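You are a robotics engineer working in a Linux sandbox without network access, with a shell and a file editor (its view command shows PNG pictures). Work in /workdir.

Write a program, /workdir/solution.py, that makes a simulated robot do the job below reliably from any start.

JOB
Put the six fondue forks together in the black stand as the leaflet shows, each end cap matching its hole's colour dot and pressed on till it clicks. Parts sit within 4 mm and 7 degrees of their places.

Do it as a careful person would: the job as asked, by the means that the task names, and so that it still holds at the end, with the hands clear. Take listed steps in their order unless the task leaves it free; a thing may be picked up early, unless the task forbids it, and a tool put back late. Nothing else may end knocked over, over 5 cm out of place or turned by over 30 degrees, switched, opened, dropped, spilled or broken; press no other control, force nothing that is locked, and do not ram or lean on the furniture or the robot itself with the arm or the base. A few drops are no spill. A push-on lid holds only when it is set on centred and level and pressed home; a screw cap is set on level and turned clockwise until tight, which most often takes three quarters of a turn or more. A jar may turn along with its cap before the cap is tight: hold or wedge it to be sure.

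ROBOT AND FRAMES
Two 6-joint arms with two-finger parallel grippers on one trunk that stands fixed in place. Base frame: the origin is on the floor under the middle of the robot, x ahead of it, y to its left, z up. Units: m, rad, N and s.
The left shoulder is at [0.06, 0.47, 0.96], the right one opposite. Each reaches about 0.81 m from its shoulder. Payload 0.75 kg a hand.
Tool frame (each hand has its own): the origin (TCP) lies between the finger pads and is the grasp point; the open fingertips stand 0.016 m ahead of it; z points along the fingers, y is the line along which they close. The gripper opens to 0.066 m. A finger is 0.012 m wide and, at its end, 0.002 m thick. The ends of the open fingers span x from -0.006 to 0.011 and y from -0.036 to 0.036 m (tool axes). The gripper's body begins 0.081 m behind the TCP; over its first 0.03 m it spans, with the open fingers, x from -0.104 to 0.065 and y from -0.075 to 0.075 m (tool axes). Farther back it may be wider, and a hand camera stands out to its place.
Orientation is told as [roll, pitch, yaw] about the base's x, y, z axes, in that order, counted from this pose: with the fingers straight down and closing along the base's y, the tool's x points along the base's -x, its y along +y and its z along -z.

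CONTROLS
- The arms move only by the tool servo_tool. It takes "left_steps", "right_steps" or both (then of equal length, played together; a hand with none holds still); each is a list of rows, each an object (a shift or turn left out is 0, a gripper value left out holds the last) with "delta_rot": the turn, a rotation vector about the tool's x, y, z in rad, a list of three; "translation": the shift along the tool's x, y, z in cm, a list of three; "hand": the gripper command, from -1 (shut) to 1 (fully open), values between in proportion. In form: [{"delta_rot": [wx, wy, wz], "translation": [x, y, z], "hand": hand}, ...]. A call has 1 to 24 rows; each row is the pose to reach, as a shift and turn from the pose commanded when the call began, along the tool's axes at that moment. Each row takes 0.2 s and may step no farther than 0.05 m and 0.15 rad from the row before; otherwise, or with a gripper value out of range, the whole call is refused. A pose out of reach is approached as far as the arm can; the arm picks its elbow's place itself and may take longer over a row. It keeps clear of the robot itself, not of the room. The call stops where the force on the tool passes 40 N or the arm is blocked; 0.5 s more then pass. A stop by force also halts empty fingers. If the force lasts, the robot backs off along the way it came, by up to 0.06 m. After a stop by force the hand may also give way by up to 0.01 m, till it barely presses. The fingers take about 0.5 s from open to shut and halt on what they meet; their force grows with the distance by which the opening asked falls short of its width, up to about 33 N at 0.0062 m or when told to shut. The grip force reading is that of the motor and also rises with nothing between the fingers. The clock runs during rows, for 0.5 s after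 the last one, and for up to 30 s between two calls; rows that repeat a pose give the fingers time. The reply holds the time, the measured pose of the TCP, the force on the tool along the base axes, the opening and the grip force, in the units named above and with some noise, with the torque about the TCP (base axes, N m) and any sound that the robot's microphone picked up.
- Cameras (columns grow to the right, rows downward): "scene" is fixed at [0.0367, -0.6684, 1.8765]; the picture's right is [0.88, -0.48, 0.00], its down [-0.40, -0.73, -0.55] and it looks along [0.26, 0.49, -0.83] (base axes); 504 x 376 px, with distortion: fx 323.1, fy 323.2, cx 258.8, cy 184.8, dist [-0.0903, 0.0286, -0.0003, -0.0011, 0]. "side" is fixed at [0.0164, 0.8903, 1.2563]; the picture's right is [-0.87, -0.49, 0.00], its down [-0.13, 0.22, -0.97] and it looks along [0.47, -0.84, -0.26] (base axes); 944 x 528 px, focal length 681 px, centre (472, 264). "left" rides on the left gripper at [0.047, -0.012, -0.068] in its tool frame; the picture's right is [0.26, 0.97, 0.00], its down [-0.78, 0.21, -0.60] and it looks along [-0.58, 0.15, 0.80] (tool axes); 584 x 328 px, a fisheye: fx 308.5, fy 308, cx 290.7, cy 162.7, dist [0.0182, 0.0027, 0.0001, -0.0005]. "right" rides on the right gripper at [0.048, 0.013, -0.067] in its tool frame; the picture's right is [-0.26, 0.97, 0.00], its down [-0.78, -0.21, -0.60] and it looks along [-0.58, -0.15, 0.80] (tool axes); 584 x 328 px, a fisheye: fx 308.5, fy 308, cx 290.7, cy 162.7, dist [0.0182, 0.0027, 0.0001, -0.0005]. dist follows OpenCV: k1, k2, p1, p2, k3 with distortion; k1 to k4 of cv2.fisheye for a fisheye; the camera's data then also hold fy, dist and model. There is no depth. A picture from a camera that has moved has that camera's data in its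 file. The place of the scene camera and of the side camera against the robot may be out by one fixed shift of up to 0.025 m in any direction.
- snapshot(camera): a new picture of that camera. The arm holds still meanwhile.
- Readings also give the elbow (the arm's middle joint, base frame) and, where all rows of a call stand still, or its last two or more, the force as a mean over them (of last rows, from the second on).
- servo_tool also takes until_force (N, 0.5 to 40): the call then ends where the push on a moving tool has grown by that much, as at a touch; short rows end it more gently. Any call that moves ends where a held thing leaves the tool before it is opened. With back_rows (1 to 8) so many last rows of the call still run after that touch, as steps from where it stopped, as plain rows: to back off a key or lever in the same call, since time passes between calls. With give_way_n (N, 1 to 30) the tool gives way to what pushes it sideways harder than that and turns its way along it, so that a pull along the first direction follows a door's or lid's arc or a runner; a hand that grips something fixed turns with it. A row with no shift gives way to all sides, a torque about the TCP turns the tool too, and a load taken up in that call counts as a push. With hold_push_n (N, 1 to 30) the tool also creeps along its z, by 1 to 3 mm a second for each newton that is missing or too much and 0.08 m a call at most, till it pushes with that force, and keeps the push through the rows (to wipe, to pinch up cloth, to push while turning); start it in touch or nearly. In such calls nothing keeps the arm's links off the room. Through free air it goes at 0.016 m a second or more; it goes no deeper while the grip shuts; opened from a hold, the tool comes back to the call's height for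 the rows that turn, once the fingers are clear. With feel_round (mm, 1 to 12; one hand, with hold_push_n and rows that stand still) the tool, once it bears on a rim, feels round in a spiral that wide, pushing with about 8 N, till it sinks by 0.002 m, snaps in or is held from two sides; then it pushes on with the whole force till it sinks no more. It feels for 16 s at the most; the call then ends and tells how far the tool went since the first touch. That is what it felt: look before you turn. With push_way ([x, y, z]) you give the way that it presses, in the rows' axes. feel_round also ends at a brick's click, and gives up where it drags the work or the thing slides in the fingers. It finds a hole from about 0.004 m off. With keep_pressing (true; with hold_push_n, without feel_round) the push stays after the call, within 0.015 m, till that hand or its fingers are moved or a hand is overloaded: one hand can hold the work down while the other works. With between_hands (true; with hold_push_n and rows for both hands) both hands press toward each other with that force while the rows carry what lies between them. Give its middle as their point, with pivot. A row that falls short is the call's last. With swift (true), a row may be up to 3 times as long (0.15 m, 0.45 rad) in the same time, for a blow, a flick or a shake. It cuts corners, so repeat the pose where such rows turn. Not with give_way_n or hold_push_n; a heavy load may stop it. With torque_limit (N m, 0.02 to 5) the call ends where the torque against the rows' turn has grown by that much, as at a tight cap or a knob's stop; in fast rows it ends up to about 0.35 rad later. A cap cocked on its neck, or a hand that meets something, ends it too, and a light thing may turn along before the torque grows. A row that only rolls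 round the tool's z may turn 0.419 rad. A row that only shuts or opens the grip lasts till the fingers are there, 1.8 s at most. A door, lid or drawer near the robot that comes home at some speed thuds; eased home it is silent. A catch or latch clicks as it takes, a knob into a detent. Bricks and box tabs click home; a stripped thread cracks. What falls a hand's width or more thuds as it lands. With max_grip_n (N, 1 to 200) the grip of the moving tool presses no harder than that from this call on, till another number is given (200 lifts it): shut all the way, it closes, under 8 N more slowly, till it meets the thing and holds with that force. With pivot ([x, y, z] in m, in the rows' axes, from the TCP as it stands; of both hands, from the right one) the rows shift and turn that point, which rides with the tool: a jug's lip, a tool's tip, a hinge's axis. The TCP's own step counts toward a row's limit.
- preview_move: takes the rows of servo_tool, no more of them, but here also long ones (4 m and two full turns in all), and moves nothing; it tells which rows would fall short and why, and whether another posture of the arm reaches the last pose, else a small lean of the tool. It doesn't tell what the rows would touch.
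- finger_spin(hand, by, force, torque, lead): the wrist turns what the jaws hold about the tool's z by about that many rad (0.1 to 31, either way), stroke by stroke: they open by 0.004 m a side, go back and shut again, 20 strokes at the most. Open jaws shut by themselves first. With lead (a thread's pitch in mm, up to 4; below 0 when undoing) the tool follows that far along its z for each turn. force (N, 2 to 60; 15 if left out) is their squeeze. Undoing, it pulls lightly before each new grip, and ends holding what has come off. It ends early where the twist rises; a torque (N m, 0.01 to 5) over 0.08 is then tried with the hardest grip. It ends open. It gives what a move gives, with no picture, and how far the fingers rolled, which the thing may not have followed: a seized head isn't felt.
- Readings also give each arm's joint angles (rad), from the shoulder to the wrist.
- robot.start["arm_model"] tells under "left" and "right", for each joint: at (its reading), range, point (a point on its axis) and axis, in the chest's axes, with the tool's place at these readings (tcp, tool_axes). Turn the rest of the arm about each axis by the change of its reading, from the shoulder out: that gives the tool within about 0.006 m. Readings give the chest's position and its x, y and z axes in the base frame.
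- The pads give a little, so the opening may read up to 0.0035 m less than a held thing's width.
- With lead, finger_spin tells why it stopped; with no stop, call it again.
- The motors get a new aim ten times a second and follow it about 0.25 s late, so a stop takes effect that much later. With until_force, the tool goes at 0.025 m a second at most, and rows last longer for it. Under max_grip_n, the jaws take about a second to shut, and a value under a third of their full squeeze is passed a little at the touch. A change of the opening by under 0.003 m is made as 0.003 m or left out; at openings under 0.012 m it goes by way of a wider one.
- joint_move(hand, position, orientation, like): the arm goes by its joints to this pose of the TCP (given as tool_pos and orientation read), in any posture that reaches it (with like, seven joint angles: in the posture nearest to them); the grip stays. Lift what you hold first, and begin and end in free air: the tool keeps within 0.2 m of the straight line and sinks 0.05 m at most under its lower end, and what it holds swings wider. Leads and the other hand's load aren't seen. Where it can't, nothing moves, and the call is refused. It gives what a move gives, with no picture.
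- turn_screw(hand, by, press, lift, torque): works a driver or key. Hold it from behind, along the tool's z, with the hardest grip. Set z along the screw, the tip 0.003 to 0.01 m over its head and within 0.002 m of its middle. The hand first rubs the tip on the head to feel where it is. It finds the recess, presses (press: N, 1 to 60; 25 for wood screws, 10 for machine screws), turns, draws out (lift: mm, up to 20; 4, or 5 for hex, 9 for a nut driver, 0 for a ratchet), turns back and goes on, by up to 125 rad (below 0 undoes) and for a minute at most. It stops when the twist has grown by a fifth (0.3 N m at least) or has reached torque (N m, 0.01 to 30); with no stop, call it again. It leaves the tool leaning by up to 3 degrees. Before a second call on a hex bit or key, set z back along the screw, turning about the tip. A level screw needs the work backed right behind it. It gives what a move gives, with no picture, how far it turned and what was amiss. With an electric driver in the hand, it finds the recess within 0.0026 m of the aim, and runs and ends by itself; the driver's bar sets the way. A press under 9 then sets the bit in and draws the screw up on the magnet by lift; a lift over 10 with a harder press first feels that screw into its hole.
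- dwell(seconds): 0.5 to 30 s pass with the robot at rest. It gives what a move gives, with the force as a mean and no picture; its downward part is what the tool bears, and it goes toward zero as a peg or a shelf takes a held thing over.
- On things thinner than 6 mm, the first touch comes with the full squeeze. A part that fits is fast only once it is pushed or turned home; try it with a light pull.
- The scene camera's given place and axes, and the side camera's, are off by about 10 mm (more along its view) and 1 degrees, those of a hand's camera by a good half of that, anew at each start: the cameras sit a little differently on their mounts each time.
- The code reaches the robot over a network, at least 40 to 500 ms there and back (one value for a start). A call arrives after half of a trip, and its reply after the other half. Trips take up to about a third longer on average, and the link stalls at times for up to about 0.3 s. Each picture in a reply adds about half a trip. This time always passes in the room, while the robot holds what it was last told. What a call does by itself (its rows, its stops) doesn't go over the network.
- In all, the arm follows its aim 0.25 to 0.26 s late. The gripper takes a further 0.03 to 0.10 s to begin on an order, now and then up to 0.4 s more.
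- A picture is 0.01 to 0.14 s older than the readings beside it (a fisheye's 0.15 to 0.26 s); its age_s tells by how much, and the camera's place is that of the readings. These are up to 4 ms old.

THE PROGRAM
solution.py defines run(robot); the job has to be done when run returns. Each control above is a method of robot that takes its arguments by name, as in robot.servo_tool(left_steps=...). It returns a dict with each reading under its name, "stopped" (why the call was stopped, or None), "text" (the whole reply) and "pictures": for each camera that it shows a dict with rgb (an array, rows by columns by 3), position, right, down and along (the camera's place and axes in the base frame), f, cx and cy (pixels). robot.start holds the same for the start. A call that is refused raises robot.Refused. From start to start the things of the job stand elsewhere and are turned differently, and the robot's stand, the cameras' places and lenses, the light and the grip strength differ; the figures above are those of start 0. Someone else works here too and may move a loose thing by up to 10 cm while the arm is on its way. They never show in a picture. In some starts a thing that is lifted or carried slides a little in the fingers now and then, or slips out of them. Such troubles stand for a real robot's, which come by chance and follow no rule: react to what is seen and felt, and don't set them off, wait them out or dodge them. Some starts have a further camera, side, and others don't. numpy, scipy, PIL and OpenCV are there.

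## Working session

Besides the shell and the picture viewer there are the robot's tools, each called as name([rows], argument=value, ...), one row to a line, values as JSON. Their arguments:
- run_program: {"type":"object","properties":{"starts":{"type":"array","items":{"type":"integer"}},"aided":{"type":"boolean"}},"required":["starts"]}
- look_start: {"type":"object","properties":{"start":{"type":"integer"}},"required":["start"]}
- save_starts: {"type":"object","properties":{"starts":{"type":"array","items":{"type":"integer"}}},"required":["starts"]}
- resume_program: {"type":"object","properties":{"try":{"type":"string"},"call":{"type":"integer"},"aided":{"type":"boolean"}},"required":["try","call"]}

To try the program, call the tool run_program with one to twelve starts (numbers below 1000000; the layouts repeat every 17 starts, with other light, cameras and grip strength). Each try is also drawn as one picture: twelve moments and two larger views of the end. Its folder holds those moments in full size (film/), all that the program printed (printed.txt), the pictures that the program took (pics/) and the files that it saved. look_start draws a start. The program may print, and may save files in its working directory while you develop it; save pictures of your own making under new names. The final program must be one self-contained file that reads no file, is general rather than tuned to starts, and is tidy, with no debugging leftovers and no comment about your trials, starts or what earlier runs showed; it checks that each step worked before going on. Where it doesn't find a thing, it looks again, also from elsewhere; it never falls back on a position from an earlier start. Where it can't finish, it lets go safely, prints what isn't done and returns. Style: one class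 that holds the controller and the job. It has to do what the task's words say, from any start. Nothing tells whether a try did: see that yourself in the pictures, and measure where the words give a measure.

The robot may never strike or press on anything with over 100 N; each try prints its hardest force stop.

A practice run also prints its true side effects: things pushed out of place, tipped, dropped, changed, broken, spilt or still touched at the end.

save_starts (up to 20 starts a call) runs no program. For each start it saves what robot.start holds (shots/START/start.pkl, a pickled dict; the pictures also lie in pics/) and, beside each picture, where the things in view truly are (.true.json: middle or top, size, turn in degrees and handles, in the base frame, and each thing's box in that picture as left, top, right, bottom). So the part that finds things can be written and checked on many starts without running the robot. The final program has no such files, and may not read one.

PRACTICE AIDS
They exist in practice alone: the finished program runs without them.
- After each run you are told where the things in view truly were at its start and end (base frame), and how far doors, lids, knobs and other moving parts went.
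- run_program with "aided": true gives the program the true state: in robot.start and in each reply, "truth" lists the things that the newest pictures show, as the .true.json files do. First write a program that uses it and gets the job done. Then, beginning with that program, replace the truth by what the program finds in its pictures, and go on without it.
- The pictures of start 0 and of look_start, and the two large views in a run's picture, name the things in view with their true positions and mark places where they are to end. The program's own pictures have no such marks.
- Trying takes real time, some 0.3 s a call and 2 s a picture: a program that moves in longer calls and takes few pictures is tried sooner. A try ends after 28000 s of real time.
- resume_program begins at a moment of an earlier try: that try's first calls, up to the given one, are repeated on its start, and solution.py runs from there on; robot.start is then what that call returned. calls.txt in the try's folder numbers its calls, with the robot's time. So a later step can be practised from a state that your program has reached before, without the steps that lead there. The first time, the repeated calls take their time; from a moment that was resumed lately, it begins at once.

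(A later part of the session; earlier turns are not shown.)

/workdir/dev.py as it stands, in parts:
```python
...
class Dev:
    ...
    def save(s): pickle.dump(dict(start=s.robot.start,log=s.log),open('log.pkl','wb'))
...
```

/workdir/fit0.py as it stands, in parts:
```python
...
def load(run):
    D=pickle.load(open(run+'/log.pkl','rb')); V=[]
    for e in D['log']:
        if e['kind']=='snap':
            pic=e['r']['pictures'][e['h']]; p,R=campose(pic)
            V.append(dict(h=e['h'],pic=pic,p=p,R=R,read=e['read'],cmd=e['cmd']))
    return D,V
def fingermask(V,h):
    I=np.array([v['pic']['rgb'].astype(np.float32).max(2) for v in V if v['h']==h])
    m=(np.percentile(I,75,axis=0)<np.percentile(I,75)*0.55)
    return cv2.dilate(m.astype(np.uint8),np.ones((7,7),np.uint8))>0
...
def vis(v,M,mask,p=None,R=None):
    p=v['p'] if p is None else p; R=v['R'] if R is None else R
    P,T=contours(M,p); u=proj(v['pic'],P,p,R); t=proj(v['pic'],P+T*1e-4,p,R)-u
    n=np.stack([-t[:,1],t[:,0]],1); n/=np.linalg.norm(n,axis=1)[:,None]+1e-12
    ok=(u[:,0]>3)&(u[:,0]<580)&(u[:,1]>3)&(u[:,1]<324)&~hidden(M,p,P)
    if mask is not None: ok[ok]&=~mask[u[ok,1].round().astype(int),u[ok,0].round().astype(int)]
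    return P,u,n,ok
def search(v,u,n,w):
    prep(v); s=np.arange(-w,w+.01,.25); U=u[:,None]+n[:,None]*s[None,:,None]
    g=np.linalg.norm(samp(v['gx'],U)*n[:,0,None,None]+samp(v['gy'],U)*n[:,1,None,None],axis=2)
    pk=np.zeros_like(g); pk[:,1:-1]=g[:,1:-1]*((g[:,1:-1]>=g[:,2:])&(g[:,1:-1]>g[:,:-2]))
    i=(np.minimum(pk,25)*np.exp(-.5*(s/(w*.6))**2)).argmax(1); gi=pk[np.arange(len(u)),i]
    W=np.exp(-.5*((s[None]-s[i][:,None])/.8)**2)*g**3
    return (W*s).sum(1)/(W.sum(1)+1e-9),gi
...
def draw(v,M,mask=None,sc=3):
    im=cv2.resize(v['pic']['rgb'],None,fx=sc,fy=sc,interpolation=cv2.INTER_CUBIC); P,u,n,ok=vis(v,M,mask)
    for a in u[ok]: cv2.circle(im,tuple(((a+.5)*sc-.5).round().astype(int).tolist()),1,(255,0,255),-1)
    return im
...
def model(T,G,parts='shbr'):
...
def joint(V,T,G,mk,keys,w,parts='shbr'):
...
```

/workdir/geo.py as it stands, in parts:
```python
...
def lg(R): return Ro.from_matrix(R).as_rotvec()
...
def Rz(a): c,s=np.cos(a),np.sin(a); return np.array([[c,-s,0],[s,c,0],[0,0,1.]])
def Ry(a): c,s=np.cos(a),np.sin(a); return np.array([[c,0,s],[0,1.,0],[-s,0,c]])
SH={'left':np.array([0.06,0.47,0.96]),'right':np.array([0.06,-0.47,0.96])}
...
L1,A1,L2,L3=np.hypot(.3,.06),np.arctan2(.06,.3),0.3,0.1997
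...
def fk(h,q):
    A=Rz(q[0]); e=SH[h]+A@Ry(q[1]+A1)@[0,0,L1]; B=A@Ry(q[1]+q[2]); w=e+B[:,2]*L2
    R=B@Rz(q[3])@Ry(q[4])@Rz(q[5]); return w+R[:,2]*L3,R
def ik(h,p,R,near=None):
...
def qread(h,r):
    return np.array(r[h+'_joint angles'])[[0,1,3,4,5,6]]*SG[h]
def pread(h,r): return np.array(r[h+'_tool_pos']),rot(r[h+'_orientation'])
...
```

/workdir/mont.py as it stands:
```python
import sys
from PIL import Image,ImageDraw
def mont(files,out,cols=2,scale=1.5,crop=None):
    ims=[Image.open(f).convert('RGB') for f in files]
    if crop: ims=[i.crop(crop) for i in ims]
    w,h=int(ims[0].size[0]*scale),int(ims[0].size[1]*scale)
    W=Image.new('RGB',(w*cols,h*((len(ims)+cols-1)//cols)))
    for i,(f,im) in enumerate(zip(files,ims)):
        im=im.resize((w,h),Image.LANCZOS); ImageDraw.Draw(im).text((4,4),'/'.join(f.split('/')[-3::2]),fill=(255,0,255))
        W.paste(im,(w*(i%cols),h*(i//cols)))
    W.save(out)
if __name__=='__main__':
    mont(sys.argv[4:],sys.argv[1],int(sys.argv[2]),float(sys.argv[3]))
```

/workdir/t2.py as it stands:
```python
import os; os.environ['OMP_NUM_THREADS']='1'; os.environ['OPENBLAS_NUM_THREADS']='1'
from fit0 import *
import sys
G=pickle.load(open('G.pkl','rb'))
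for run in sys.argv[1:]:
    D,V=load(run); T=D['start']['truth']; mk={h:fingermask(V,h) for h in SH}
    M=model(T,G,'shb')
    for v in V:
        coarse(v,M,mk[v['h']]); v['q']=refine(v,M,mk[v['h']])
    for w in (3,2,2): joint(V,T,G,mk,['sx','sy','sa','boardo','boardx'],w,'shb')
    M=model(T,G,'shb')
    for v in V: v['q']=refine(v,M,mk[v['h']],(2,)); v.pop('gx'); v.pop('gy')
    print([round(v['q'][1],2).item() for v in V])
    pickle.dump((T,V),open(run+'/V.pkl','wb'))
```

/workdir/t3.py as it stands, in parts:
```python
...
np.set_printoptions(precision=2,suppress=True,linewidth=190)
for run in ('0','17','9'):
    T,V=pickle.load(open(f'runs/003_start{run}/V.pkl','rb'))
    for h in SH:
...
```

run_program(starts=[9,3], aided=true)

```text
start 9: the program crashed; ended at 324 s after 274 calls; force stops 0; side effects: none; picture: runs/004_start9/film.png
truly, at the start (base frame, m): fork stand middle [0.482, 0.001, 0.97], turned -87.0 degrees; fork stem middle [0.431, -0.254, 1.023], turned -81.0 degrees; fork handle middle [0.397, 0.115, 0.953], turned -90.0 degrees; fork stem middle [0.472, -0.248, 1.023], turned -81.0 degrees; fork handle middle [0.397, 0.073, 0.953], turned -90.0 degrees; fork stem middle [0.437, -0.293, 1.023], turned -81.0 degrees; fork handle middle [0.397, 0.031, 0.953], turned -90.0 degrees; fork stem middle [0.479, -0.287, 1.023], turned -81.0 degrees; fork handle middle [0.397, -0.011, 0.953], turned -90.0 degrees; fork stem middle [0.443, -0.333, 1.023], turned -81.0 degrees; fork handle middle [0.397, -0.053, 0.953], turned -90.0 degrees; fork stem middle [0.485, -0.327, 1.023], turned -81.0 degrees; fork handle middle [0.397, -0.095, 0.953], turned -90.0 degrees; end cap middle [0.351, -0.011, 0.92], turned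 -90.0 degrees; end cap middle [0.407, -0.153, 0.908], turned 37.0 degrees; end cap middle [0.307, 0.145, 0.908], turned -68.0 degrees
truly, at the end (base frame, m): fork stand middle [0.482, 0.001, 0.97], turned -87.0 degrees; fork stem middle [0.431, -0.254, 1.023], turned -81.0 degrees; fork handle middle [0.397, 0.115, 0.953], turned -90.0 degrees; fork stem middle [0.472, -0.248, 1.023], turned -81.0 degrees; fork handle middle [0.397, 0.073, 0.953], turned -90.0 degrees; fork stem middle [0.437, -0.293, 1.023], turned -81.0 degrees; fork handle middle [0.397, 0.031, 0.953], turned -90.0 degrees; fork stem middle [0.479, -0.287, 1.023], turned -81.0 degrees; fork handle middle [0.397, -0.011, 0.953], turned -90.0 degrees; fork stem middle [0.443, -0.333, 1.023], turned -81.0 degrees; fork handle middle [0.397, -0.053, 0.953], turned -90.0 degrees; fork stem middle [0.485, -0.327, 1.023], turned -81.0 degrees; fork handle middle [0.397, -0.095, 0.953], turned -90.0 degrees; end cap middle [0.351, -0.011, 0.92], turned -90.0 degrees; end cap middle [0.407, -0.153, 0.908], turned 37.0 degrees; end cap middle [0.307, 0.145, 0.908], turned -68.0 degrees
s 0
[[ -0.3  -0.8  -0.6  -0.3  -0.3  -0.8  -1.5   1.2   3.    5.    5.5   6.3   6.3   7.    7.1   6.6   6.8   6.6   6.2   6.1   6.8   5.3   3.6   1.8   0.1  -1.1  -0.8
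   -1.4]
 [  1.5   2.9   2.9   2.1   1.1   2.2   2.7   2.    1.6   1.    1.8   2.2   3.    3.8   3.4   3.7   3.9   3.4   4.5   4.3   3.8   3.8   4.    4.3   4.5   4.1   3.3
    2.6]
 [-13.4 -13.9 -14.4 -14.1 -14.  -13.8 -14.5 -14.4 -14.2 -15.4 -15.3 -17.1 -19.9 -20.2 -22.  -22.2 -21.3 -21.7 -20.8 -21.5 -21.5 -21.5 -21.7 -21.9 -22.  -21.3 -18.7
  -16.8]]
axis 1
[[ -1.2  -0.7   0.5   1.4   1.9   2.3   2.2   2.1   2.1   1.9   2.    2.1   2.8   3.6   3.7   3.1   3.6   3.2   2.4   2.9   3.3   3.2   3.2   3.4   2.8   2.6   1.9
    2.5]
 [  1.3   0.4   0.3  -0.5  -0.9  -1.1  -1.1   0.5   2.    3.6   5.5   6.8   7.2   6.6   6.2   6.1   6.5   6.3   6.1   6.    6.1   4.5   2.7   0.9  -0.1  -1.   -1.5
   -1. ]
 [-14.5 -13.9 -14.8 -14.9 -14.7 -14.5 -14.3 -14.3 -14.3 -14.4 -17.6 -20.  -21.4 -21.3 -22.1 -21.4 -21.6 -21.4 -21.3 -21.5 -22.5 -22.6 -23.2 -20.8 -18.5 -15.3 -13.9
  -13.9]]
axis 2
[[  2.2   2.5   2.4   2.2   3.4   3.    3.    3.    3.2   3.6   3.9   4.    3.8   4.1   4.2   4.4   4.2   4.6   4.7   5.    5.1   5.    5.    4.1   4.2   4.3   4.
    3.8]
 [ -1.4  -1.   -1.4  -1.4  -0.5  -0.3  -0.5  -0.5   0.2   0.1   0.3   0.4   1.    1.2   1.7   1.7   1.5   1.6   1.5   1.6   2.    1.7   1.6   1.5   1.3   0.9   1.
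    1.3]
 [-14.  -14.7 -14.6 -14.2 -13.8 -14.8 -14.6 -13.1 -11.1 -11.5 -11.8 -10.7 -12.2 -13.5 -12.9 -12.5 -14.6 -14.7 -15.1 -18.3 -18.2 -20.4 -22.  -23.9 -24.1 -22.  -21.5
  -19.5]]
1 0.066 0.066 0.0
0.5 0.05 0.05 0.0
0 0.033 0.033 0.1
-0.5 0.017 0.017 0.0
-0.85 0.004 0.004 0.1
-1 0.0 0.0 25.4
-0.4 0.02 0.02 0.0
Traceback (most recent call last):
  File "solution.py", line 44, in run
    d.move('right',[0.3,-0.05,1.2],tool(0,30,-90)); d.dwell(1); d.snap('left')
    ~~~~~~^^^^^^^^^^^^^^^^^^^^^^^^^^^^^^^^^^^^^^^^
  File "/workdir/dev.py", line 18, in move
    r=s.robot.servo_tool(**{h+'_steps':rows},**kw); s.cmd[h]=(p,R); s.rec('mv',h,r)
Refused: the rows must be a list of 1 to 24 entries

start 3: the program crashed; ended at 349 s after 274 calls; force stops 0; side effects: none; picture: runs/004_start3/film.png
truly, at the start (base frame, m): fork stand middle [0.505, 0.04, 0.97], turned -90.0 degrees; fork stem middle [0.377, -0.142, 1.023], turned -104.0 degrees; fork handle middle [0.373, 0.17, 0.953], turned -86.0 degrees; fork stem middle [0.417, -0.153, 1.023], turned -104.0 degrees; fork handle middle [0.376, 0.128, 0.953], turned -86.0 degrees; fork stem middle [0.367, -0.181, 1.023], turned -104.0 degrees; fork handle middle [0.378, 0.086, 0.953], turned -86.0 degrees; fork stem middle [0.408, -0.191, 1.023], turned -104.0 degrees; fork handle middle [0.381, 0.044, 0.953], turned -86.0 degrees; fork stem middle [0.357, -0.22, 1.023], turned -104.0 degrees; fork handle middle [0.383, 0.002, 0.953], turned -86.0 degrees; fork stem middle [0.398, -0.23, 1.023], turned -104.0 degrees; fork handle middle [0.386, -0.04, 0.953], turned -86.0 degrees; end cap middle [0.335, 0.041, 0.92], turned -86.0 degrees; end cap middle [0.331, -0.03, 0.92], turned 7.0 degrees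; end cap middle [0.336, 0.253, 0.908], turned 66.0 degrees
truly, at the end (base frame, m): fork stand middle [0.505, 0.04, 0.97], turned -90.0 degrees; fork stem middle [0.377, -0.141, 1.023], turned -105.0 degrees; fork handle middle [0.373, 0.17, 0.953], turned -86.0 degrees; fork stem middle [0.417, -0.152, 1.023], turned -105.0 degrees; fork handle middle [0.376, 0.128, 0.953], turned -86.0 degrees; fork stem middle [0.367, -0.18, 1.023], turned -105.0 degrees; fork handle middle [0.378, 0.086, 0.953], turned -86.0 degrees; fork stem middle [0.407, -0.191, 1.023], turned -105.0 degrees; fork handle middle [0.381, 0.044, 0.953], turned -86.0 degrees; fork stem middle [0.356, -0.219, 1.023], turned -105.0 degrees; fork handle middle [0.383, 0.002, 0.953], turned -86.0 degrees; fork stem middle [0.397, -0.229, 1.023], turned -105.0 degrees; fork handle middle [0.386, -0.04, 0.953], turned -86.0 degrees; end cap middle [0.335, 0.041, 0.92], turned -86.0 degrees; end cap middle [0.331, -0.03, 0.92], turned 7.0 degrees; end cap middle [0.336, 0.253, 0.908], turned 66.0 degrees
-1.3  -2.3  -2.5  -2.5  -2.4  -1.9  -1.9  -0.4   1.2   3.3   4.9   5.5   5.9   6.3   6.3   6.5   6.    6.4   6.2   6.2   5.7   4.2   2.3   0.2  -1.   -1.6  -1.4
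   -1.3]
 [  2.1   1.8   2.3   2.4   2.8   1.8   2.6   2.5   2.4   1.5   1.2   1.6   2.9   3.4   2.5   3.    2.8   3.3   2.6   3.3   2.9   2.9   3.2   4.2   4.    3.6   2.6
    2.4]
 [-14.  -14.2 -13.7 -14.8 -14.8 -14.2 -14.2 -14.4 -14.4 -15.8 -17.  -19.7 -20.  -22.7 -21.4 -22.1 -21.5 -21.  -21.7 -21.5 -22.  -22.  -22.2 -19.9 -20.  -18.5 -14.5
  -13.7]]
axis 1
[[ -0.4   0.1   1.2   1.9   2.8   2.8   3.2   3.2   3.2   2.8   2.7   2.5   2.    2.3   1.4   2.    2.4   1.8   1.2   1.6   1.8   2.1   2.1   2.    2.5   2.3   2.2
    2.5]
 [  2.    0.7   0.5  -0.5  -1.6  -1.6  -1.8  -0.3   1.2   3.2   4.7   6.3   6.5   7.6   7.2   7.6   6.8   7.2   7.1   6.4   7.    4.9   3.3   1.2  -0.5  -1.8  -1.5
   -2.4]
 [-14.  -13.7 -14.7 -14.6 -14.5 -14.4 -14.2 -14.2 -14.1 -17.  -18.5 -22.2 -21.9 -22.4 -22.3 -22.2 -21.2 -21.1 -21.9 -21.4 -21.2 -21.9 -22.  -21.3 -18.3 -15.2 -13.9
  -14.2]]
axis 2
[[  2.8   2.6   2.6   2.6   2.5   2.4   2.7   2.7   3.    2.9   2.9   2.9   3.3   3.3   3.5   3.7   3.8   3.7   3.9   4.2   4.3   4.3   4.1   3.9   3.7   3.4   3.3
    3.2]
 [ -2.   -2.2  -2.1  -2.2  -2.5  -2.2  -2.   -2.   -1.5  -1.1  -0.8  -0.4   0.    0.1   0.1   0.4   0.7   0.5   0.8   1.    1.    1.    0.8   0.3   0.2   0.    0.
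   -0.3]
 [-13.8 -13.8 -13.6 -14.5 -14.1 -13.4 -14.4 -13.  -10.5  -8.3  -9.9  -9.6 -11.4 -13.2 -13.2 -12.8 -12.7 -15.5 -14.5 -15.6 -16.  -17.5 -19.7 -20.1 -20.8 -19.6 -20.7
  -20.2]]
1 0.0659 0.0659 0.0
0.5 0.05 0.05 0.0
0 0.0329 0.0329 0.2
-0.5 0.017 0.017 0.1
-0.85 0.0041 0.0041 0.1
-1 0.0 0.0 25.8
-0.4 0.02 0.02 0.2
Traceback (most recent call last):
  File "solution.py", line 44, in run
    d.move('right',[0.3,-0.05,1.2],tool(0,30,-90)); d.dwell(1); d.snap('left')
    ~~~~~~^^^^^^^^^^^^^^^^^^^^^^^^^^^^^^^^^^^^^^^^
  File "/workdir/dev.py", line 18, in move
    r=s.robot.servo_tool(**{h+'_steps':rows},**kw); s.cmd[h]=(p,R); s.rec('mv',h,r)
Refused: the rows must be a list of 1 to 24 entries
```

```bash
cd /workdir; grep creep runs/004_*/printed.txt; (python3 t2.py runs/004_start9 & python3 t2.py runs/004_start3; wait) >/dev/null; sed -i "s#for run in ('0','17','9'):#for run in ('9','3'):#; s#runs/003_start#runs/004_start#" t3.py; python3 t3.py; python3 mont.py v/a.png 4 0.8 $(ls runs/004_start9/pics/*_*t.png | tail -16)
```

```text
runs/004_start3/printed.txt:creep 0.5 [ -1.3   2.2 -14.8]
runs/004_start3/printed.txt:creep 0.5 [ -1.3   2.2 -14.8]
runs/004_start3/printed.txt:creep 1 [ -1.3   2.2 -14.8]
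runs/004_start3/printed.txt:creep 2 [ -1.3   2.2 -14.8]
runs/004_start3/printed.txt:creep 5 [ -1.3   2.2 -14.8]
runs/004_start3/printed.txt:creep 10 [ -1.3   2.2 -14.8]
runs/004_start9/printed.txt:creep 0.5 [  0.1   1.6 -14.1]
runs/004_start9/printed.txt:creep 0.5 [  0.1   1.6 -14.1]
runs/004_start9/printed.txt:creep 1 [  0.1   1.6 -14.1]
runs/004_start9/printed.txt:creep 2 [  0.1   1.6 -14.1]
runs/004_start9/printed.txt:creep 5 [  0.1   1.6 -14.1]
runs/004_start9/printed.txt:creep 10 [  0.1   1.6 -14.1]
9 left mount [ 47.29 -13.65 -67.85] spread [0.11 0.13 0.17 0.87 0.58 0.42]
   0 res [0.77 0.89 0.98 0.09 0.14 0.14] dq [ 0.65  0.33 -0.29  0.11  1.52  0.31] extra [0. 0. 0. 0. 0. 0.]
   1 res [0.79 0.93 0.88 0.11 0.13 0.08] dq [ 0.66  0.33 -0.25  0.08  1.47  0.31] extra [ 0.03 -0.05 -0.03  0.06 -0.03  0.07]
   2 res [0.62 0.88 0.87 0.09 0.16 0.13] dq [ 0.63  0.3  -0.28  0.08  1.57  0.31] extra [0.26 0.08 0.13 0.12 0.11 0.1 ]
   3 res [0.56 0.59 0.58 0.16 0.16 0.11] dq [ 0.16  0.55 -0.52  0.23  1.52  0.39] extra [-0.37  0.06 -0.29 -0.07 -0.09  0.  ]
   cmd-read (mrad): bias [ -0.1  -15.8  -10.14   4.42  -1.41  -1.03] friction [3.39 7.79 6.84 4.26 1.27 6.94] std [ 4.19 10.23 10.31  5.19  4.06  8.06]
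9 right mount [ 46.78  12.81 -68.73] spread [0.13 0.18 0.18 0.8  0.84 0.48]
   0 res [1.11 0.75 1.56 0.12 0.26 0.1 ] dq [-0.45  0.02 -0.62  2.2  -0.68 -0.02] extra [0. 0. 0. 0. 0. 0.]
   1 res [1.14 0.82 1.77 0.11 0.22 0.09] dq [-0.44 -0.   -0.59  2.21 -0.68 -0.01] extra [ 0.02  0.   -0.02 -0.03  0.02  0.02]
   2 res [1.05 0.98 1.6  0.08 0.25 0.09] dq [-0.44  0.   -0.59  2.2  -0.7  -0.01] extra [-0.02  0.08  0.01 -0.09  0.05 -0.03]
   3 res [1.24 0.91 1.04 0.19 0.24 0.11] dq [ 0.02  0.07 -0.32  2.07 -0.92 -0.05] extra [-0.44 -0.04  0.13 -0.29  0.07 -0.16]
   cmd-read (mrad): bias [ -1.35  -8.5  -11.82  -1.88  -0.84   1.55] friction [4.01 3.63 6.76 2.54 2.27 6.12] std [ 4.49  7.14 11.88  5.19  6.37  7.27]
3 left mount [ 47.28 -13.66 -67.91] spread [0.13 0.15 0.21 0.68 0.72 0.48]
   0 res [0.33 0.29 0.63 0.03 0.07 0.08] dq [-1.4   0.64 -0.7   3.71  0.2   0.2 ] extra [0. 0. 0. 0. 0. 0.]
   1 res [0.32 0.35 0.4  0.05 0.09 0.09] dq [-1.41  0.66 -0.74  3.73  0.24  0.19] extra [0.01 0.02 0.08 0.02 0.03 0.03]
   2 res [0.45 0.3  0.47 0.05 0.08 0.08] dq [-1.41  0.68 -0.78  3.71  0.26  0.21] extra [0.08 0.11 0.21 0.08 0.15 0.07]
   3 res [0.35 0.26 0.37 0.08 0.1  0.09] dq [-1.93  0.84 -0.89  3.79  0.21  0.23] extra [-0.32  0.02 -0.15 -0.05 -0.16  0.01]
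   cmd-read (mrad): bias [ -0.07 -14.03  -9.9    4.12  -2.22   0.36] friction [3.62 7.13 6.74 3.84 0.26 5.22] std [4.04 9.13 7.66 4.44 3.19 6.36]
3 right mount [ 46.76  12.94 -68.66] spread [0.14 0.17 0.17 0.91 0.9  0.48]
   0 res [0.77 0.56 1.15 0.08 0.15 0.11] dq [-0.85 -0.31  0.3   2.71 -0.74 -4.66] extra [0. 0. 0. 0. 0. 0.]
   1 res [0.72 0.57 1.04 0.12 0.15 0.09] dq [-0.85 -0.33  0.32  2.69 -0.78 -4.65] extra [-0.01  0.04  0.03  0.01  0.04 -0.03]
   2 res [0.76 0.49 1.17 0.09 0.18 0.11] dq [-0.86 -0.31  0.29  2.7  -0.78 -4.67] extra [-0.04 -0.02 -0.05  0.03 -0.02 -0.06]
   3 res [0.54 0.66 0.66 0.14 0.19 0.08] dq [-0.68 -0.34  0.47  2.48 -0.83 -4.71] extra [-0.19 -0.    0.04 -0.23 -0.01  0.02]
   cmd-read (mrad): bias [  0.76 -11.26 -12.58  -4.48  -1.35   1.34] friction [3.78 4.14 7.47 1.7  0.75 2.99] std [ 4.57  7.48 10.91  4.45  6.24  5.82]/workdir/fit0.py:36: RuntimeWarning: invalid value encountered in sqrt
  P.append(a+np.outer(np.linspace(.1,.9,k),b-a)+r*(v*r/d+sg*w*np.sqrt(1-(r/d)**2))); T.append(np.tile(u,(k,1)))
```

View /workdir/v/a.png

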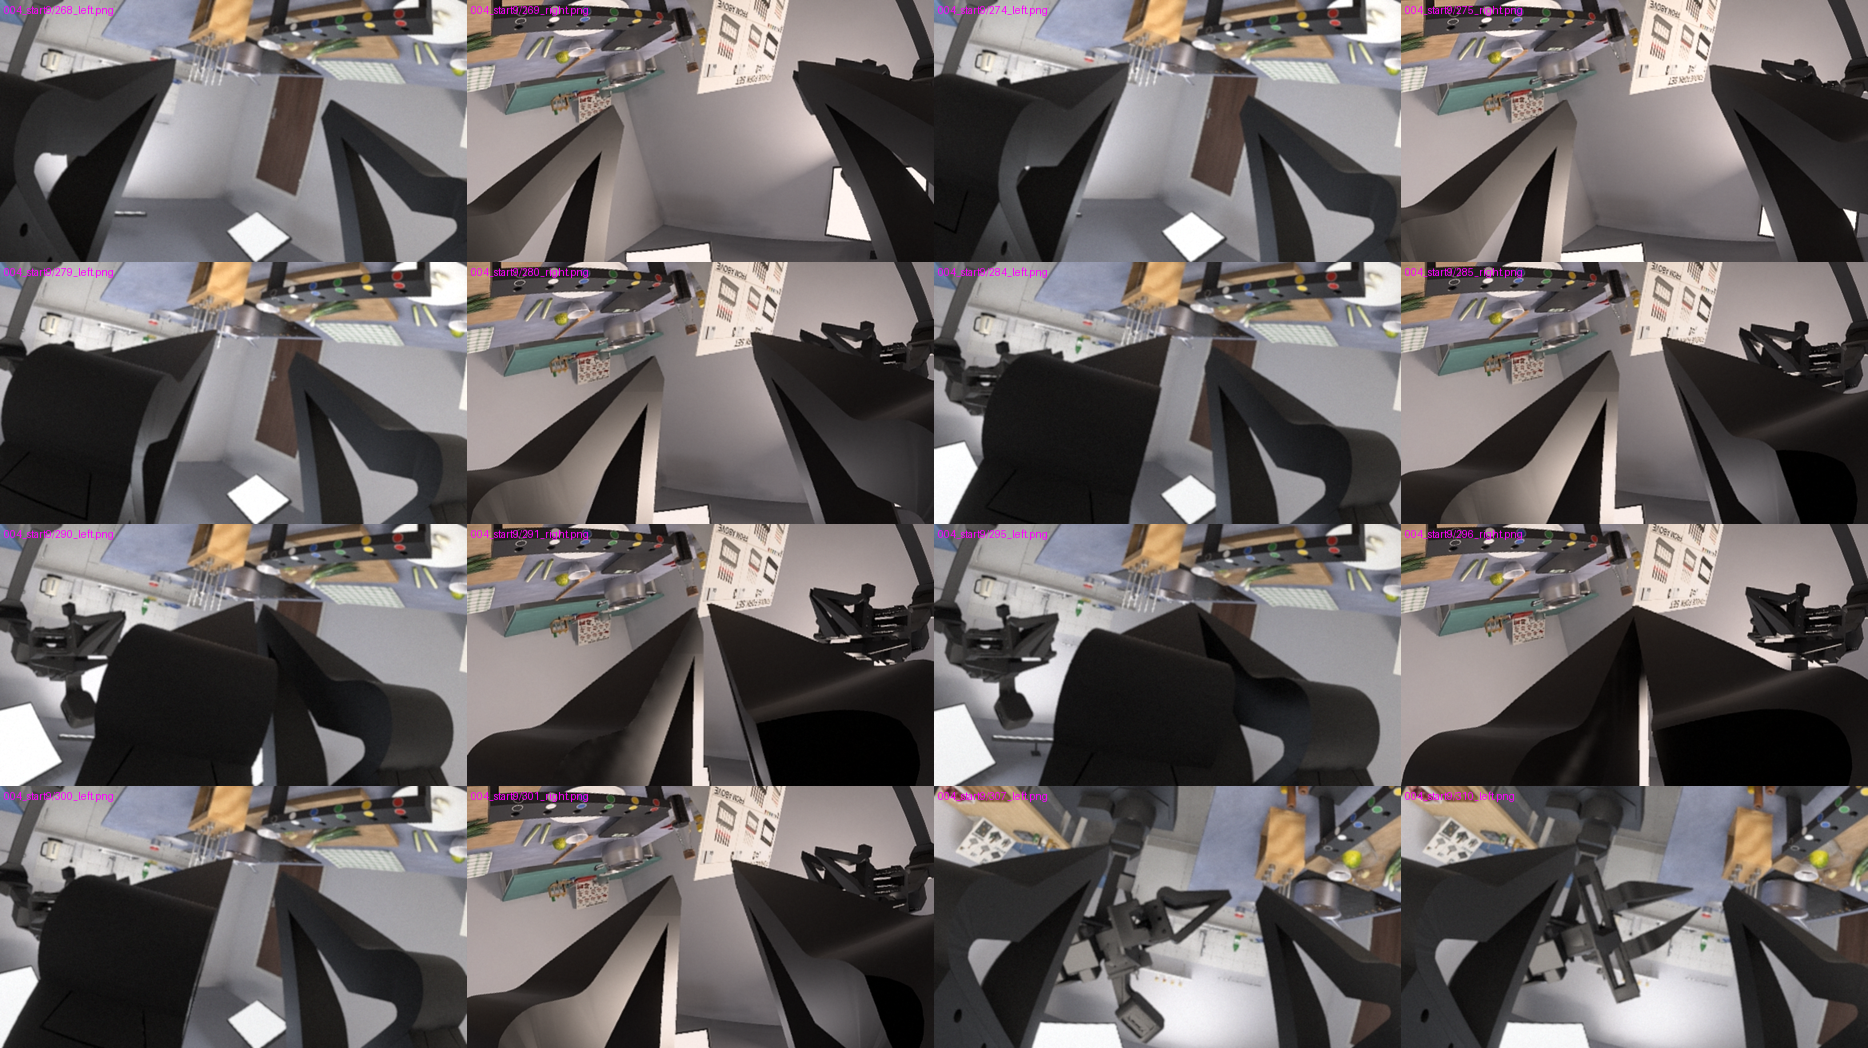

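```bash
cd /workdir; python3 -c "
from PIL import Image
import numpy as np,glob
def g(f,box,s):
    im=Image.open(f).convert('RGB').crop(box); a=(np.asarray(im)/255.)**0.55*255
    return Image.fromarray(a.astype('uint8')).resize((int(im.size[0]*s),int(im.size[1]*s)),Image.BICUBIC)
F=sorted(glob.glob('runs/004_start3/pics/*_left.png'))[-2:]
W=Image.new('RGB',(1800,1500))
W.paste(g(F[0],(170,70,410,328),3.5),(0,0)); W.paste(g(F[1],(170,70,410,328),3.5),(900,0))
W.paste(g('shots/0/pics/000_side.png',(490,0,680,190),3),(0,910))
R=sorted(glob.glob('runs/004_start3/pics/*_right.png'))
W.paste(g(R[-7],(0,0,584,328),1.8),(650,910))
W.save('v/a.png')"
```

```text
(no output)
```

View /workdir/v/a.png

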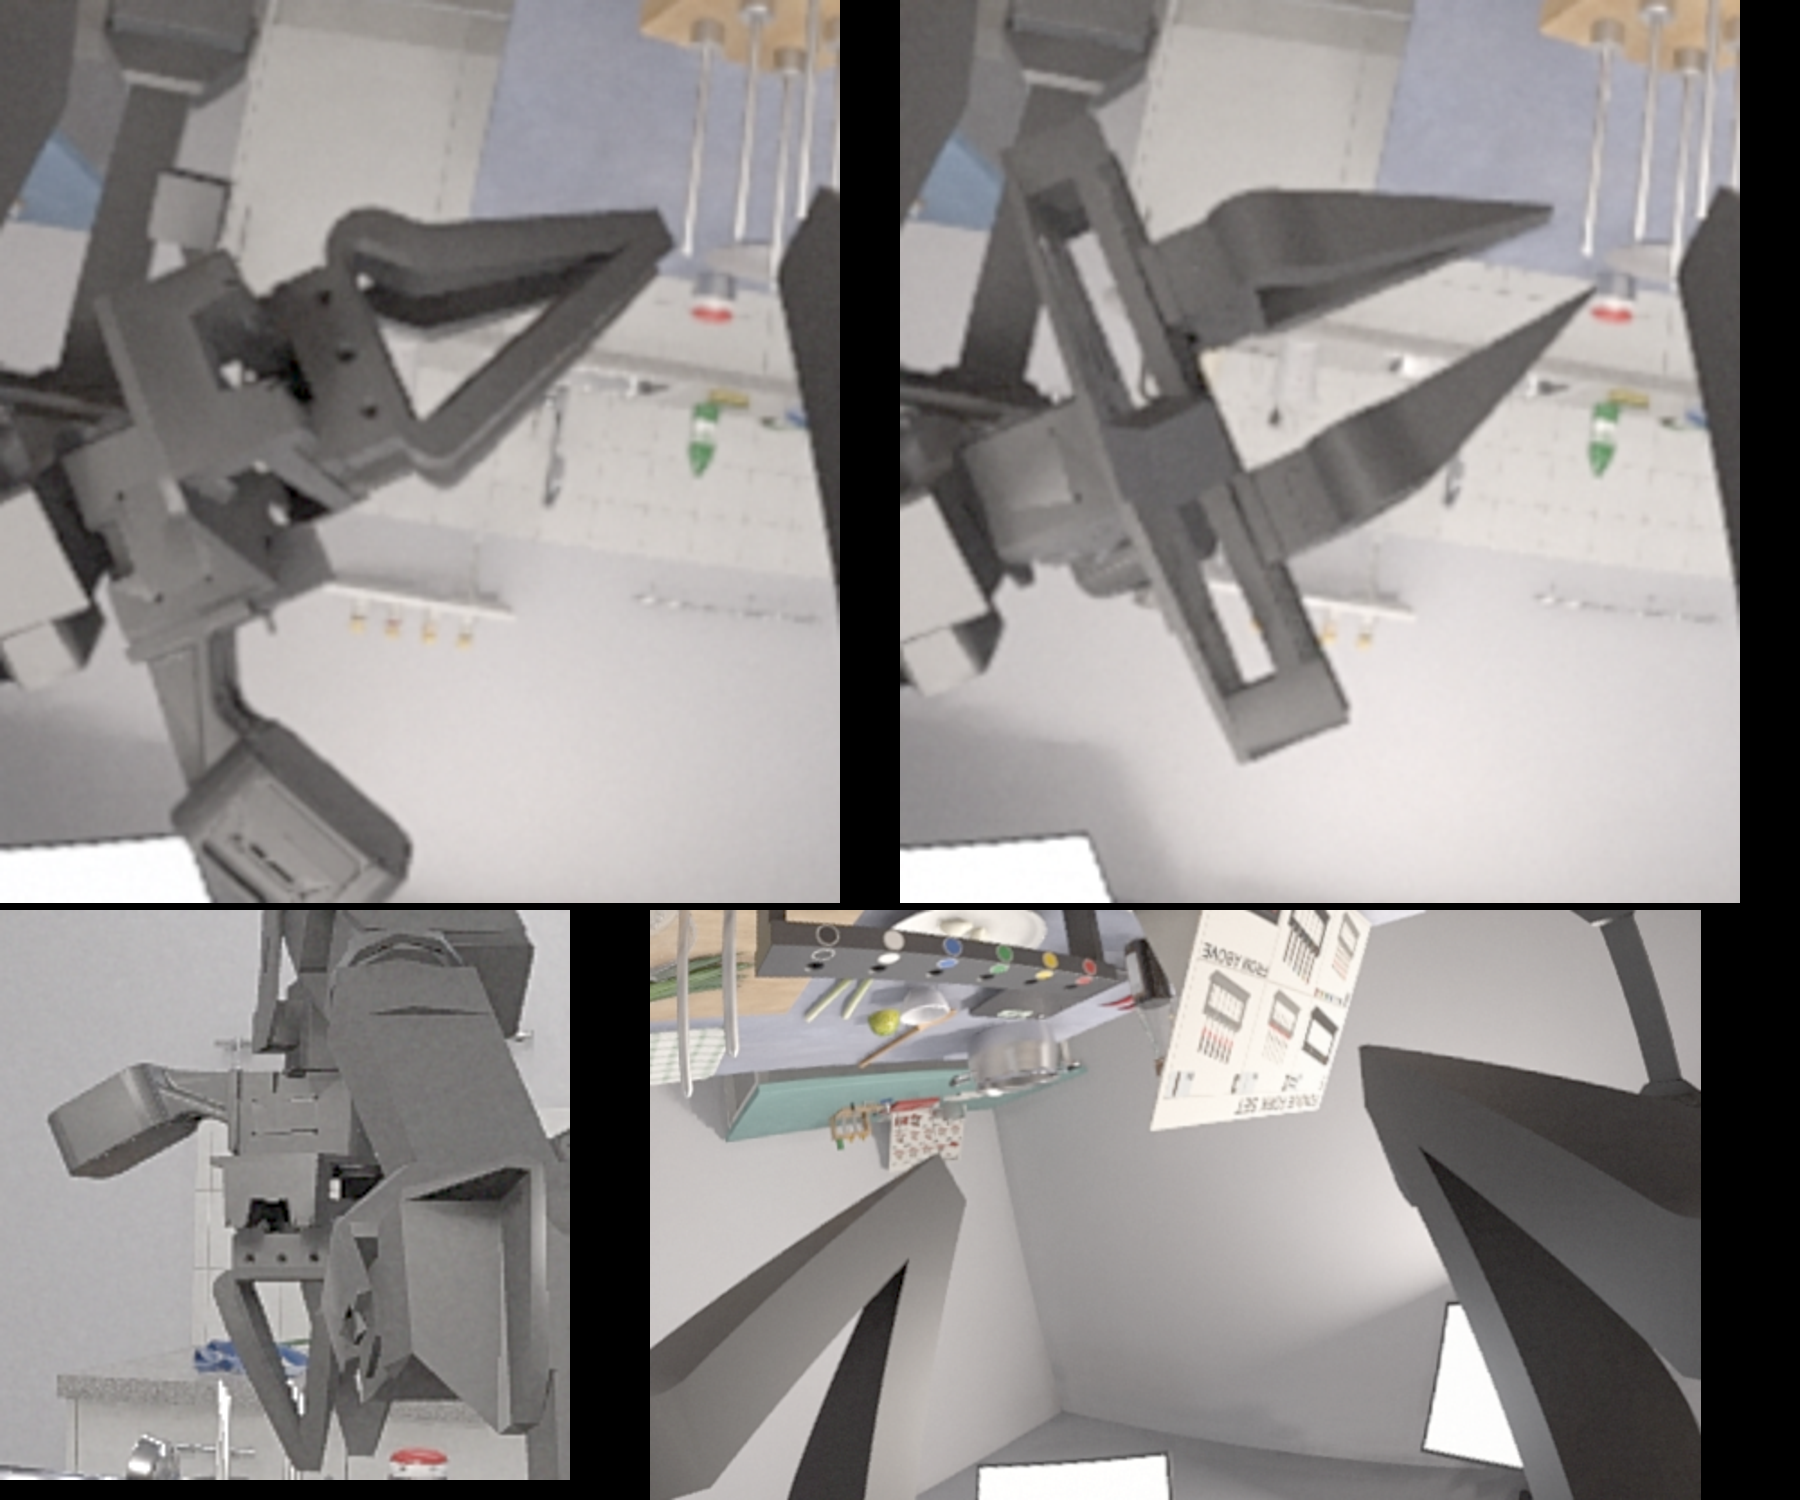

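```bash
cd /workdir; cat > t5.py <<'E'
import os; os.environ['OMP_NUM_THREADS']='1'; os.environ['OPENBLAS_NUM_THREADS']='1'
from fit0 import *
import fit0,sys
G=pickle.load(open('G.pkl','rb')); gam=float(sys.argv[1])
def prep(v):
    if 'gx' not in v:
        I=(v['pic']['rgb'].astype(np.float32)/255)**gam*255; I=cv2.GaussianBlur(I,(0,0),0.6)
        v['gx']=cv2.Sobel(I,cv2.CV_32F,1,0)/8; v['gy']=cv2.Sobel(I,cv2.CV_32F,0,1)/8
fit0.prep=prep
T,V=pickle.load(open('runs/004_start9/V.pkl','rb')); mk={h:fingermask(V,h) for h in SH}
V=[v for v in V if v['q'][1]>.7 and v['h']=='right']
G.update(rw=.13,rd=.08,rh=.135,rt=.016,rb=.008,rs=.008,ch=.01,cr=.0075,tr=.002,rx=0,ry=0,ra=0,sx=0,sy=0,sa=0)
best=[]
for rh in (.13,.135,.14):
  for ch in (.008,.012):
    g={**G,'rh':rh,'ch':ch}; M=model(T,g,'r'); tot=0
    for v in V:
        P,u,n,ok=vis(v,M,mk[v['h']])
        if ok.sum(): s,e=search(v,u[ok],n[ok],2); tot+=((abs(s)<.8)*np.minimum(e,20)).sum()
    best.append((round(tot),rh,ch))
print(best); _,G['rh'],G['ch']=max(best)
keys=[k for k in G if k not in('H','cs','tz')]
for w in (4,3,2,2,1.5,1.5): joint(V,T,G,mk,keys,w)
print(gam,{k:round(float(G[k])*1000,2) for k in keys})
M=model(T,G); pickle.dump(G,open(f'G{gam}.pkl','wb'))
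V.sort(key=lambda v:-vis(v,model(T,G,'r'),mk['right'])[3].sum())
save(f'v/a{gam}.png',np.vstack([draw(v,M,mk['right'])[:,:900] for v in V[:1]]+[draw(v,M,mk['right'])[:,:900] for v in V[3:4]]))
E
(python3 t5.py 1.0 & python3 t5.py 1.6; wait)
cat > t6.py <<'E'
from geo import *
import geo
np.set_printoptions(precision=3,suppress=True,linewidth=190)
L=[e for r in('003_start0','003_start17','003_start9','004_start9','004_start3') for e in pickle.load(open(f'runs/{r}/log.pkl','rb'))['log'] if e['kind']=='mv']
for e in L: e['r'].pop('truth',None)
for h in SH:
    E=[e for e in L if e['h']==h]
    def res(x):
        geo.L1,geo.A1,geo.L2,geo.L3=x[:4]; o=[]
        for e in E:
            p,R=fk(h,qread(h,e['r'])); o.append(p+R@[x[4],x[5],0]+x[6:9]-pread(h,e['r'])[0])
        return np.ravel(o)*1000
    r=least_squares(res,[.3059,.197,.3,.2,0,0,0,0,0]); print(h,r.x*1000,r.fun.std())
    geo.L1,geo.A1,geo.L2,geo.L3=r.x[:4]
for run in('003_start0','003_start17','004_start9','004_start3'):
  L=[e for e in pickle.load(open(f'runs/{run}/log.pkl','rb'))['log'] if e['kind']=='mv']
  for h in SH:
    X=[];Y=[];Gt=[]
    for e in [e for e in L if e['h']==h]:
        q=qread(h,e['r']); qc=ik(h,*e['cmd'][h],q); p,R=fk(h,q)
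        J=np.array([np.r_[fk(h,q+d)[0]-p,lg(fk(h,q+d)[1]@R.T)]/1e-6 for d in np.eye(6)*1e-6])
        Y.append(J@np.r_[e['r'][h+'_wrist_force'],e['r'][h+'_torque']]); X.append(qc-ik(h,*pread(h,e['r']),q))
        el=SH[h]+Rz(q[0])@Ry(q[1]+A1)@[0,0,L1]; w=p-R[:,2]*L3; rad=Rz(q[0])[:,0]
        Gt.append([1,(el-SH[h])@rad,(w-el)@rad,(p-w)@rad,J[3,2],J[4,2]])
    X,Y,Gt=map(np.array,(X,Y,Gt)); print(run,h)
    for j in range(6):
        f=[[0],[0,1,2,3],[0,2,3],[0,4],[0,5],[0]][j]
        A=np.c_[Y[:,j],Gt[:,f]]; c=np.linalg.lstsq(A,X[:,j],rcond=None)[0]; print('  j',j,'mrad/Nm, const, grav',c*1000,'res mrad',round((A@c-X[:,j]).std()*1000,2),'torque rms',round(Y[:,j].std(),2))
E
python3 t6.py
```

```text
[(39270, 0.13, 0.008), (45449, 0.13, 0.012), (38686, 0.135, 0.008), (33676, 0.135, 0.012), (31235, 0.14, 0.008), (29921, 0.14, 0.012)]
1.6 {'bw': 279.62, 'bd': 68.27, 'bh': 13.97, 'tw': 276.1, 'td': 45.45, 'th': 15.53, 'px': 131.65, 'pw': 10.91, 'pd': 28.14, 'pitch': 42.16, 'dt': 14.66, 'dr': 6.99, 'fr': 6.9, 'fz': 8.23, 'hr': 5.41, 'R': 7.27, 'boardw': 259.47, 'boardd': 84.16, 'boardo': 22.5, 'boardx': -0.3, 'rw': 131.51, 'rd': 83.46, 'rh': 130.34, 'rt': 16.18, 'rb': 7.13, 'rs': 10.48, 'ch': 11.32, 'cr': 7.46, 'tr': 2.08, 'sx': -0.39, 'sy': 0.06, 'sa': -1.6, 'rx': -0.3, 'ry': -0.27, 'ra': -0.4}
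[(38816, 0.13, 0.008), (44958, 0.13, 0.012), (38659, 0.135, 0.008), (33662, 0.135, 0.012), (31455, 0.14, 0.008), (30408, 0.14, 0.012)]
1.0 {'bw': 279.59, 'bd': 68.05, 'bh': 13.79, 'tw': 275.9, 'td': 45.51, 'th': 15.34, 'px': 131.72, 'pw': 10.7, 'pd': 27.72, 'pitch': 42.15, 'dt': 14.63, 'dr': 7.13, 'fr': 7.01, 'fz': 8.18, 'hr': 5.07, 'R': 7.22, 'boardw': 259.75, 'boardd': 84.19, 'boardo': 22.6, 'boardx': -0.29, 'rw': 131.56, 'rd': 83.51, 'rh': 130.43, 'rt': 16.2, 'rb': 6.89, 'rs': 10.53, 'ch': 11.27, 'cr': 7.45, 'tr': 2.11, 'sx': -0.42, 'sy': 0.02, 'sa': -1.62, 'rx': -0.32, 'ry': -0.39, 'ra': -0.32}
left [305.877 195.933 300.055 199.725  -0.112  -0.105   0.004   0.173  -0.065] 0.2935816190789187
right [305.808 195.713 299.954 199.668  -0.065  -0.029   0.057   0.172   0.043] 0.2743287108375438
003_start0 left
  j 0 mrad/Nm, const, grav [0.077 0.888] res mrad 6.16 torque rms 0.63
  j 1 mrad/Nm, const, grav [ 12.47  -27.078 -16.671  36.494 -39.793] res mrad 9.83 torque rms 0.56
  j 2 mrad/Nm, const, grav [  -6.364   27.238 -101.949  -80.673] res mrad 11.17 torque rms 1.66
  j 3 mrad/Nm, const, grav [ 14.694  -5.927 106.818] res mrad 5.01 torque rms 0.21
  j 4 mrad/Nm, const, grav [ 1.726  1.663 52.558] res mrad 6.08 torque rms 1.35
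  j 5 mrad/Nm, const, grav [-108.29     0.322] res mrad 5.98 torque rms 0.06
003_start0 right
  j 0 mrad/Nm, const, grav [-4.174  0.443] res mrad 7.23 torque rms 0.4
  j 1 mrad/Nm, const, grav [   0.109  -39.25   -25.113  149.638 -141.977] res mrad 8.21 torque rms 0.67
  j 2 mrad/Nm, const, grav [ -4.277 -16.69  -37.131 207.606] res mrad 8.25 torque rms 1.53
  j 3 mrad/Nm, const, grav [  0.292   0.542 127.337] res mrad 5.98 torque rms 0.17
  j 4 mrad/Nm, const, grav [ 1.497  7.022 97.796] res mrad 7.31 torque rms 1.0
  j 5 mrad/Nm, const, grav [-127.772    1.898] res mrad 6.76 torque rms 0.05
003_start17 left
  j 0 mrad/Nm, const, grav [-1.539 -0.71 ] res mrad 5.43 torque rms 0.64
  j 1 mrad/Nm, const, grav [  6.606  -1.767   4.626 -36.737 -75.513] res mrad 9.66 torque rms 0.65
  j 2 mrad/Nm, const, grav [  -6.484   35.5   -158.51    -7.739] res mrad 8.24 torque rms 1.69
  j 3 mrad/Nm, const, grav [  5.114  -6.57  125.947] res mrad 5.42 torque rms 0.22
  j 4 mrad/Nm, const, grav [ 2.203  2.473 43.362] res mrad 6.16 torque rms 1.34
  j 5 mrad/Nm, const, grav [-88.027  -0.772] res mrad 6.87 torque rms 0.06
003_start17 right
  j 0 mrad/Nm, const, grav [-4.124  2.025] res mrad 7.15 torque rms 0.37
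  j 1 mrad/Nm, const, grav [   0.006  -49.825  -19.573  177.37  -101.402] res mrad 9.62 torque rms 0.69
  j 2 mrad/Nm, const, grav [  -6.06    18.417 -156.301  195.376] res mrad 8.95 torque rms 1.45
  j 3 mrad/Nm, const, grav [ 31.696   0.676 169.43 ] res mrad 6.96 torque rms 0.14
  j 4 mrad/Nm, const, grav [ 3.384  4.007 83.338] res mrad 5.68 torque rms 0.96
  j 5 mrad/Nm, const, grav [-153.13     4.056] res mrad 9.14 torque rms 0.05
004_start9 left
  j 0 mrad/Nm, const, grav [-0.88  -0.432] res mrad 4.52 torque rms 0.67
  j 1 mrad/Nm, const, grav [  17.52    28.143  -65.354  -96.247 -215.659] res mrad 8.98 torque rms 0.47
  j 2 mrad/Nm, const, grav [ -6.818 -43.738 120.903 -14.326] res mrad 6.23 torque rms 1.59
  j 3 mrad/Nm, const, grav [15.563 -2.637 90.707] res mrad 5.85 torque rms 0.2
  j 4 mrad/Nm, const, grav [ 2.03   2.716 71.515] res mrad 5.39 torque rms 1.29
  j 5 mrad/Nm, const, grav [-121.663   -2.407] res mrad 5.32 torque rms 0.06
004_start9 right
  j 0 mrad/Nm, const, grav [-5.135 -0.162] res mrad 5.16 torque rms 0.33
  j 1 mrad/Nm, const, grav [ 12.991 -47.813 -48.711 158.837 -64.828] res mrad 6.43 torque rms 0.6
  j 2 mrad/Nm, const, grav [ -7.788 -49.635 152.577 -40.831] res mrad 7.89 torque rms 1.53
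  j 3 mrad/Nm, const, grav [ 18.031   2.235 118.68 ] res mrad 6.1 torque rms 0.18
  j 4 mrad/Nm, const, grav [  2.398   7.694 124.17 ] res mrad 6.59 torque rms 1.0
  j 5 mrad/Nm, const, grav [-108.334    0.472] res mrad 7.92 torque rms 0.05
004_start3 left
  j 0 mrad/Nm, const, grav [1.499 0.731] res mrad 5.22 torque rms 0.58
  j 1 mrad/Nm, const, grav [ 20.614 -75.839  -6.159 200.271 -17.838] res mrad 8.35 torque rms 0.45
  j 2 mrad/Nm, const, grav [ -7.719 -18.811  15.877  55.059] res mrad 5.42 torque rms 1.59
  j 3 mrad/Nm, const, grav [ 14.071  -6.777 117.358] res mrad 4.8 torque rms 0.22
  j 4 mrad/Nm, const, grav [  2.745   4.627 102.747] res mrad 4.47 torque rms 1.21
  j 5 mrad/Nm, const, grav [-147.474   -1.451] res mrad 4.36 torque rms 0.05
004_start3 right
  j 0 mrad/Nm, const, grav [-4.595 -1.089] res mrad 5.0 torque rms 0.52
  j 1 mrad/Nm, const, grav [  9.107 -27.481 -22.837  64.588 -15.127] res mrad 8.2 torque rms 0.55
  j 2 mrad/Nm, const, grav [ -6.808 -13.784   2.904   9.135] res mrad 8.41 torque rms 1.51
  j 3 mrad/Nm, const, grav [  7.717   3.824 108.974] res mrad 6.11 torque rms 0.2
  j 4 mrad/Nm, const, grav [ 1.932  5.287 57.157] res mrad 6.7 torque rms 1.07
  j 5 mrad/Nm, const, grav [-137.197    0.982] res mrad 4.11 torque rms 0.05/workdir/fit0.py:36: RuntimeWarning: invalid value encountered in sqrt
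  P.append(a+np.outer(np.linspace(.1,.9,k),b-a)+r*(v*r/d+sg*w*np.sqrt(1-(r/d)**2))); T.append(np.tile(u,(k,1)))
/workdir/fit0.py:36: RuntimeWarning: invalid value encountered in sqrt
  P.append(a+np.outer(np.linspace(.1,.9,k),b-a)+r*(v*r/d+sg*w*np.sqrt(1-(r/d)**2))); T.append(np.tile(u,(k,1)))
```

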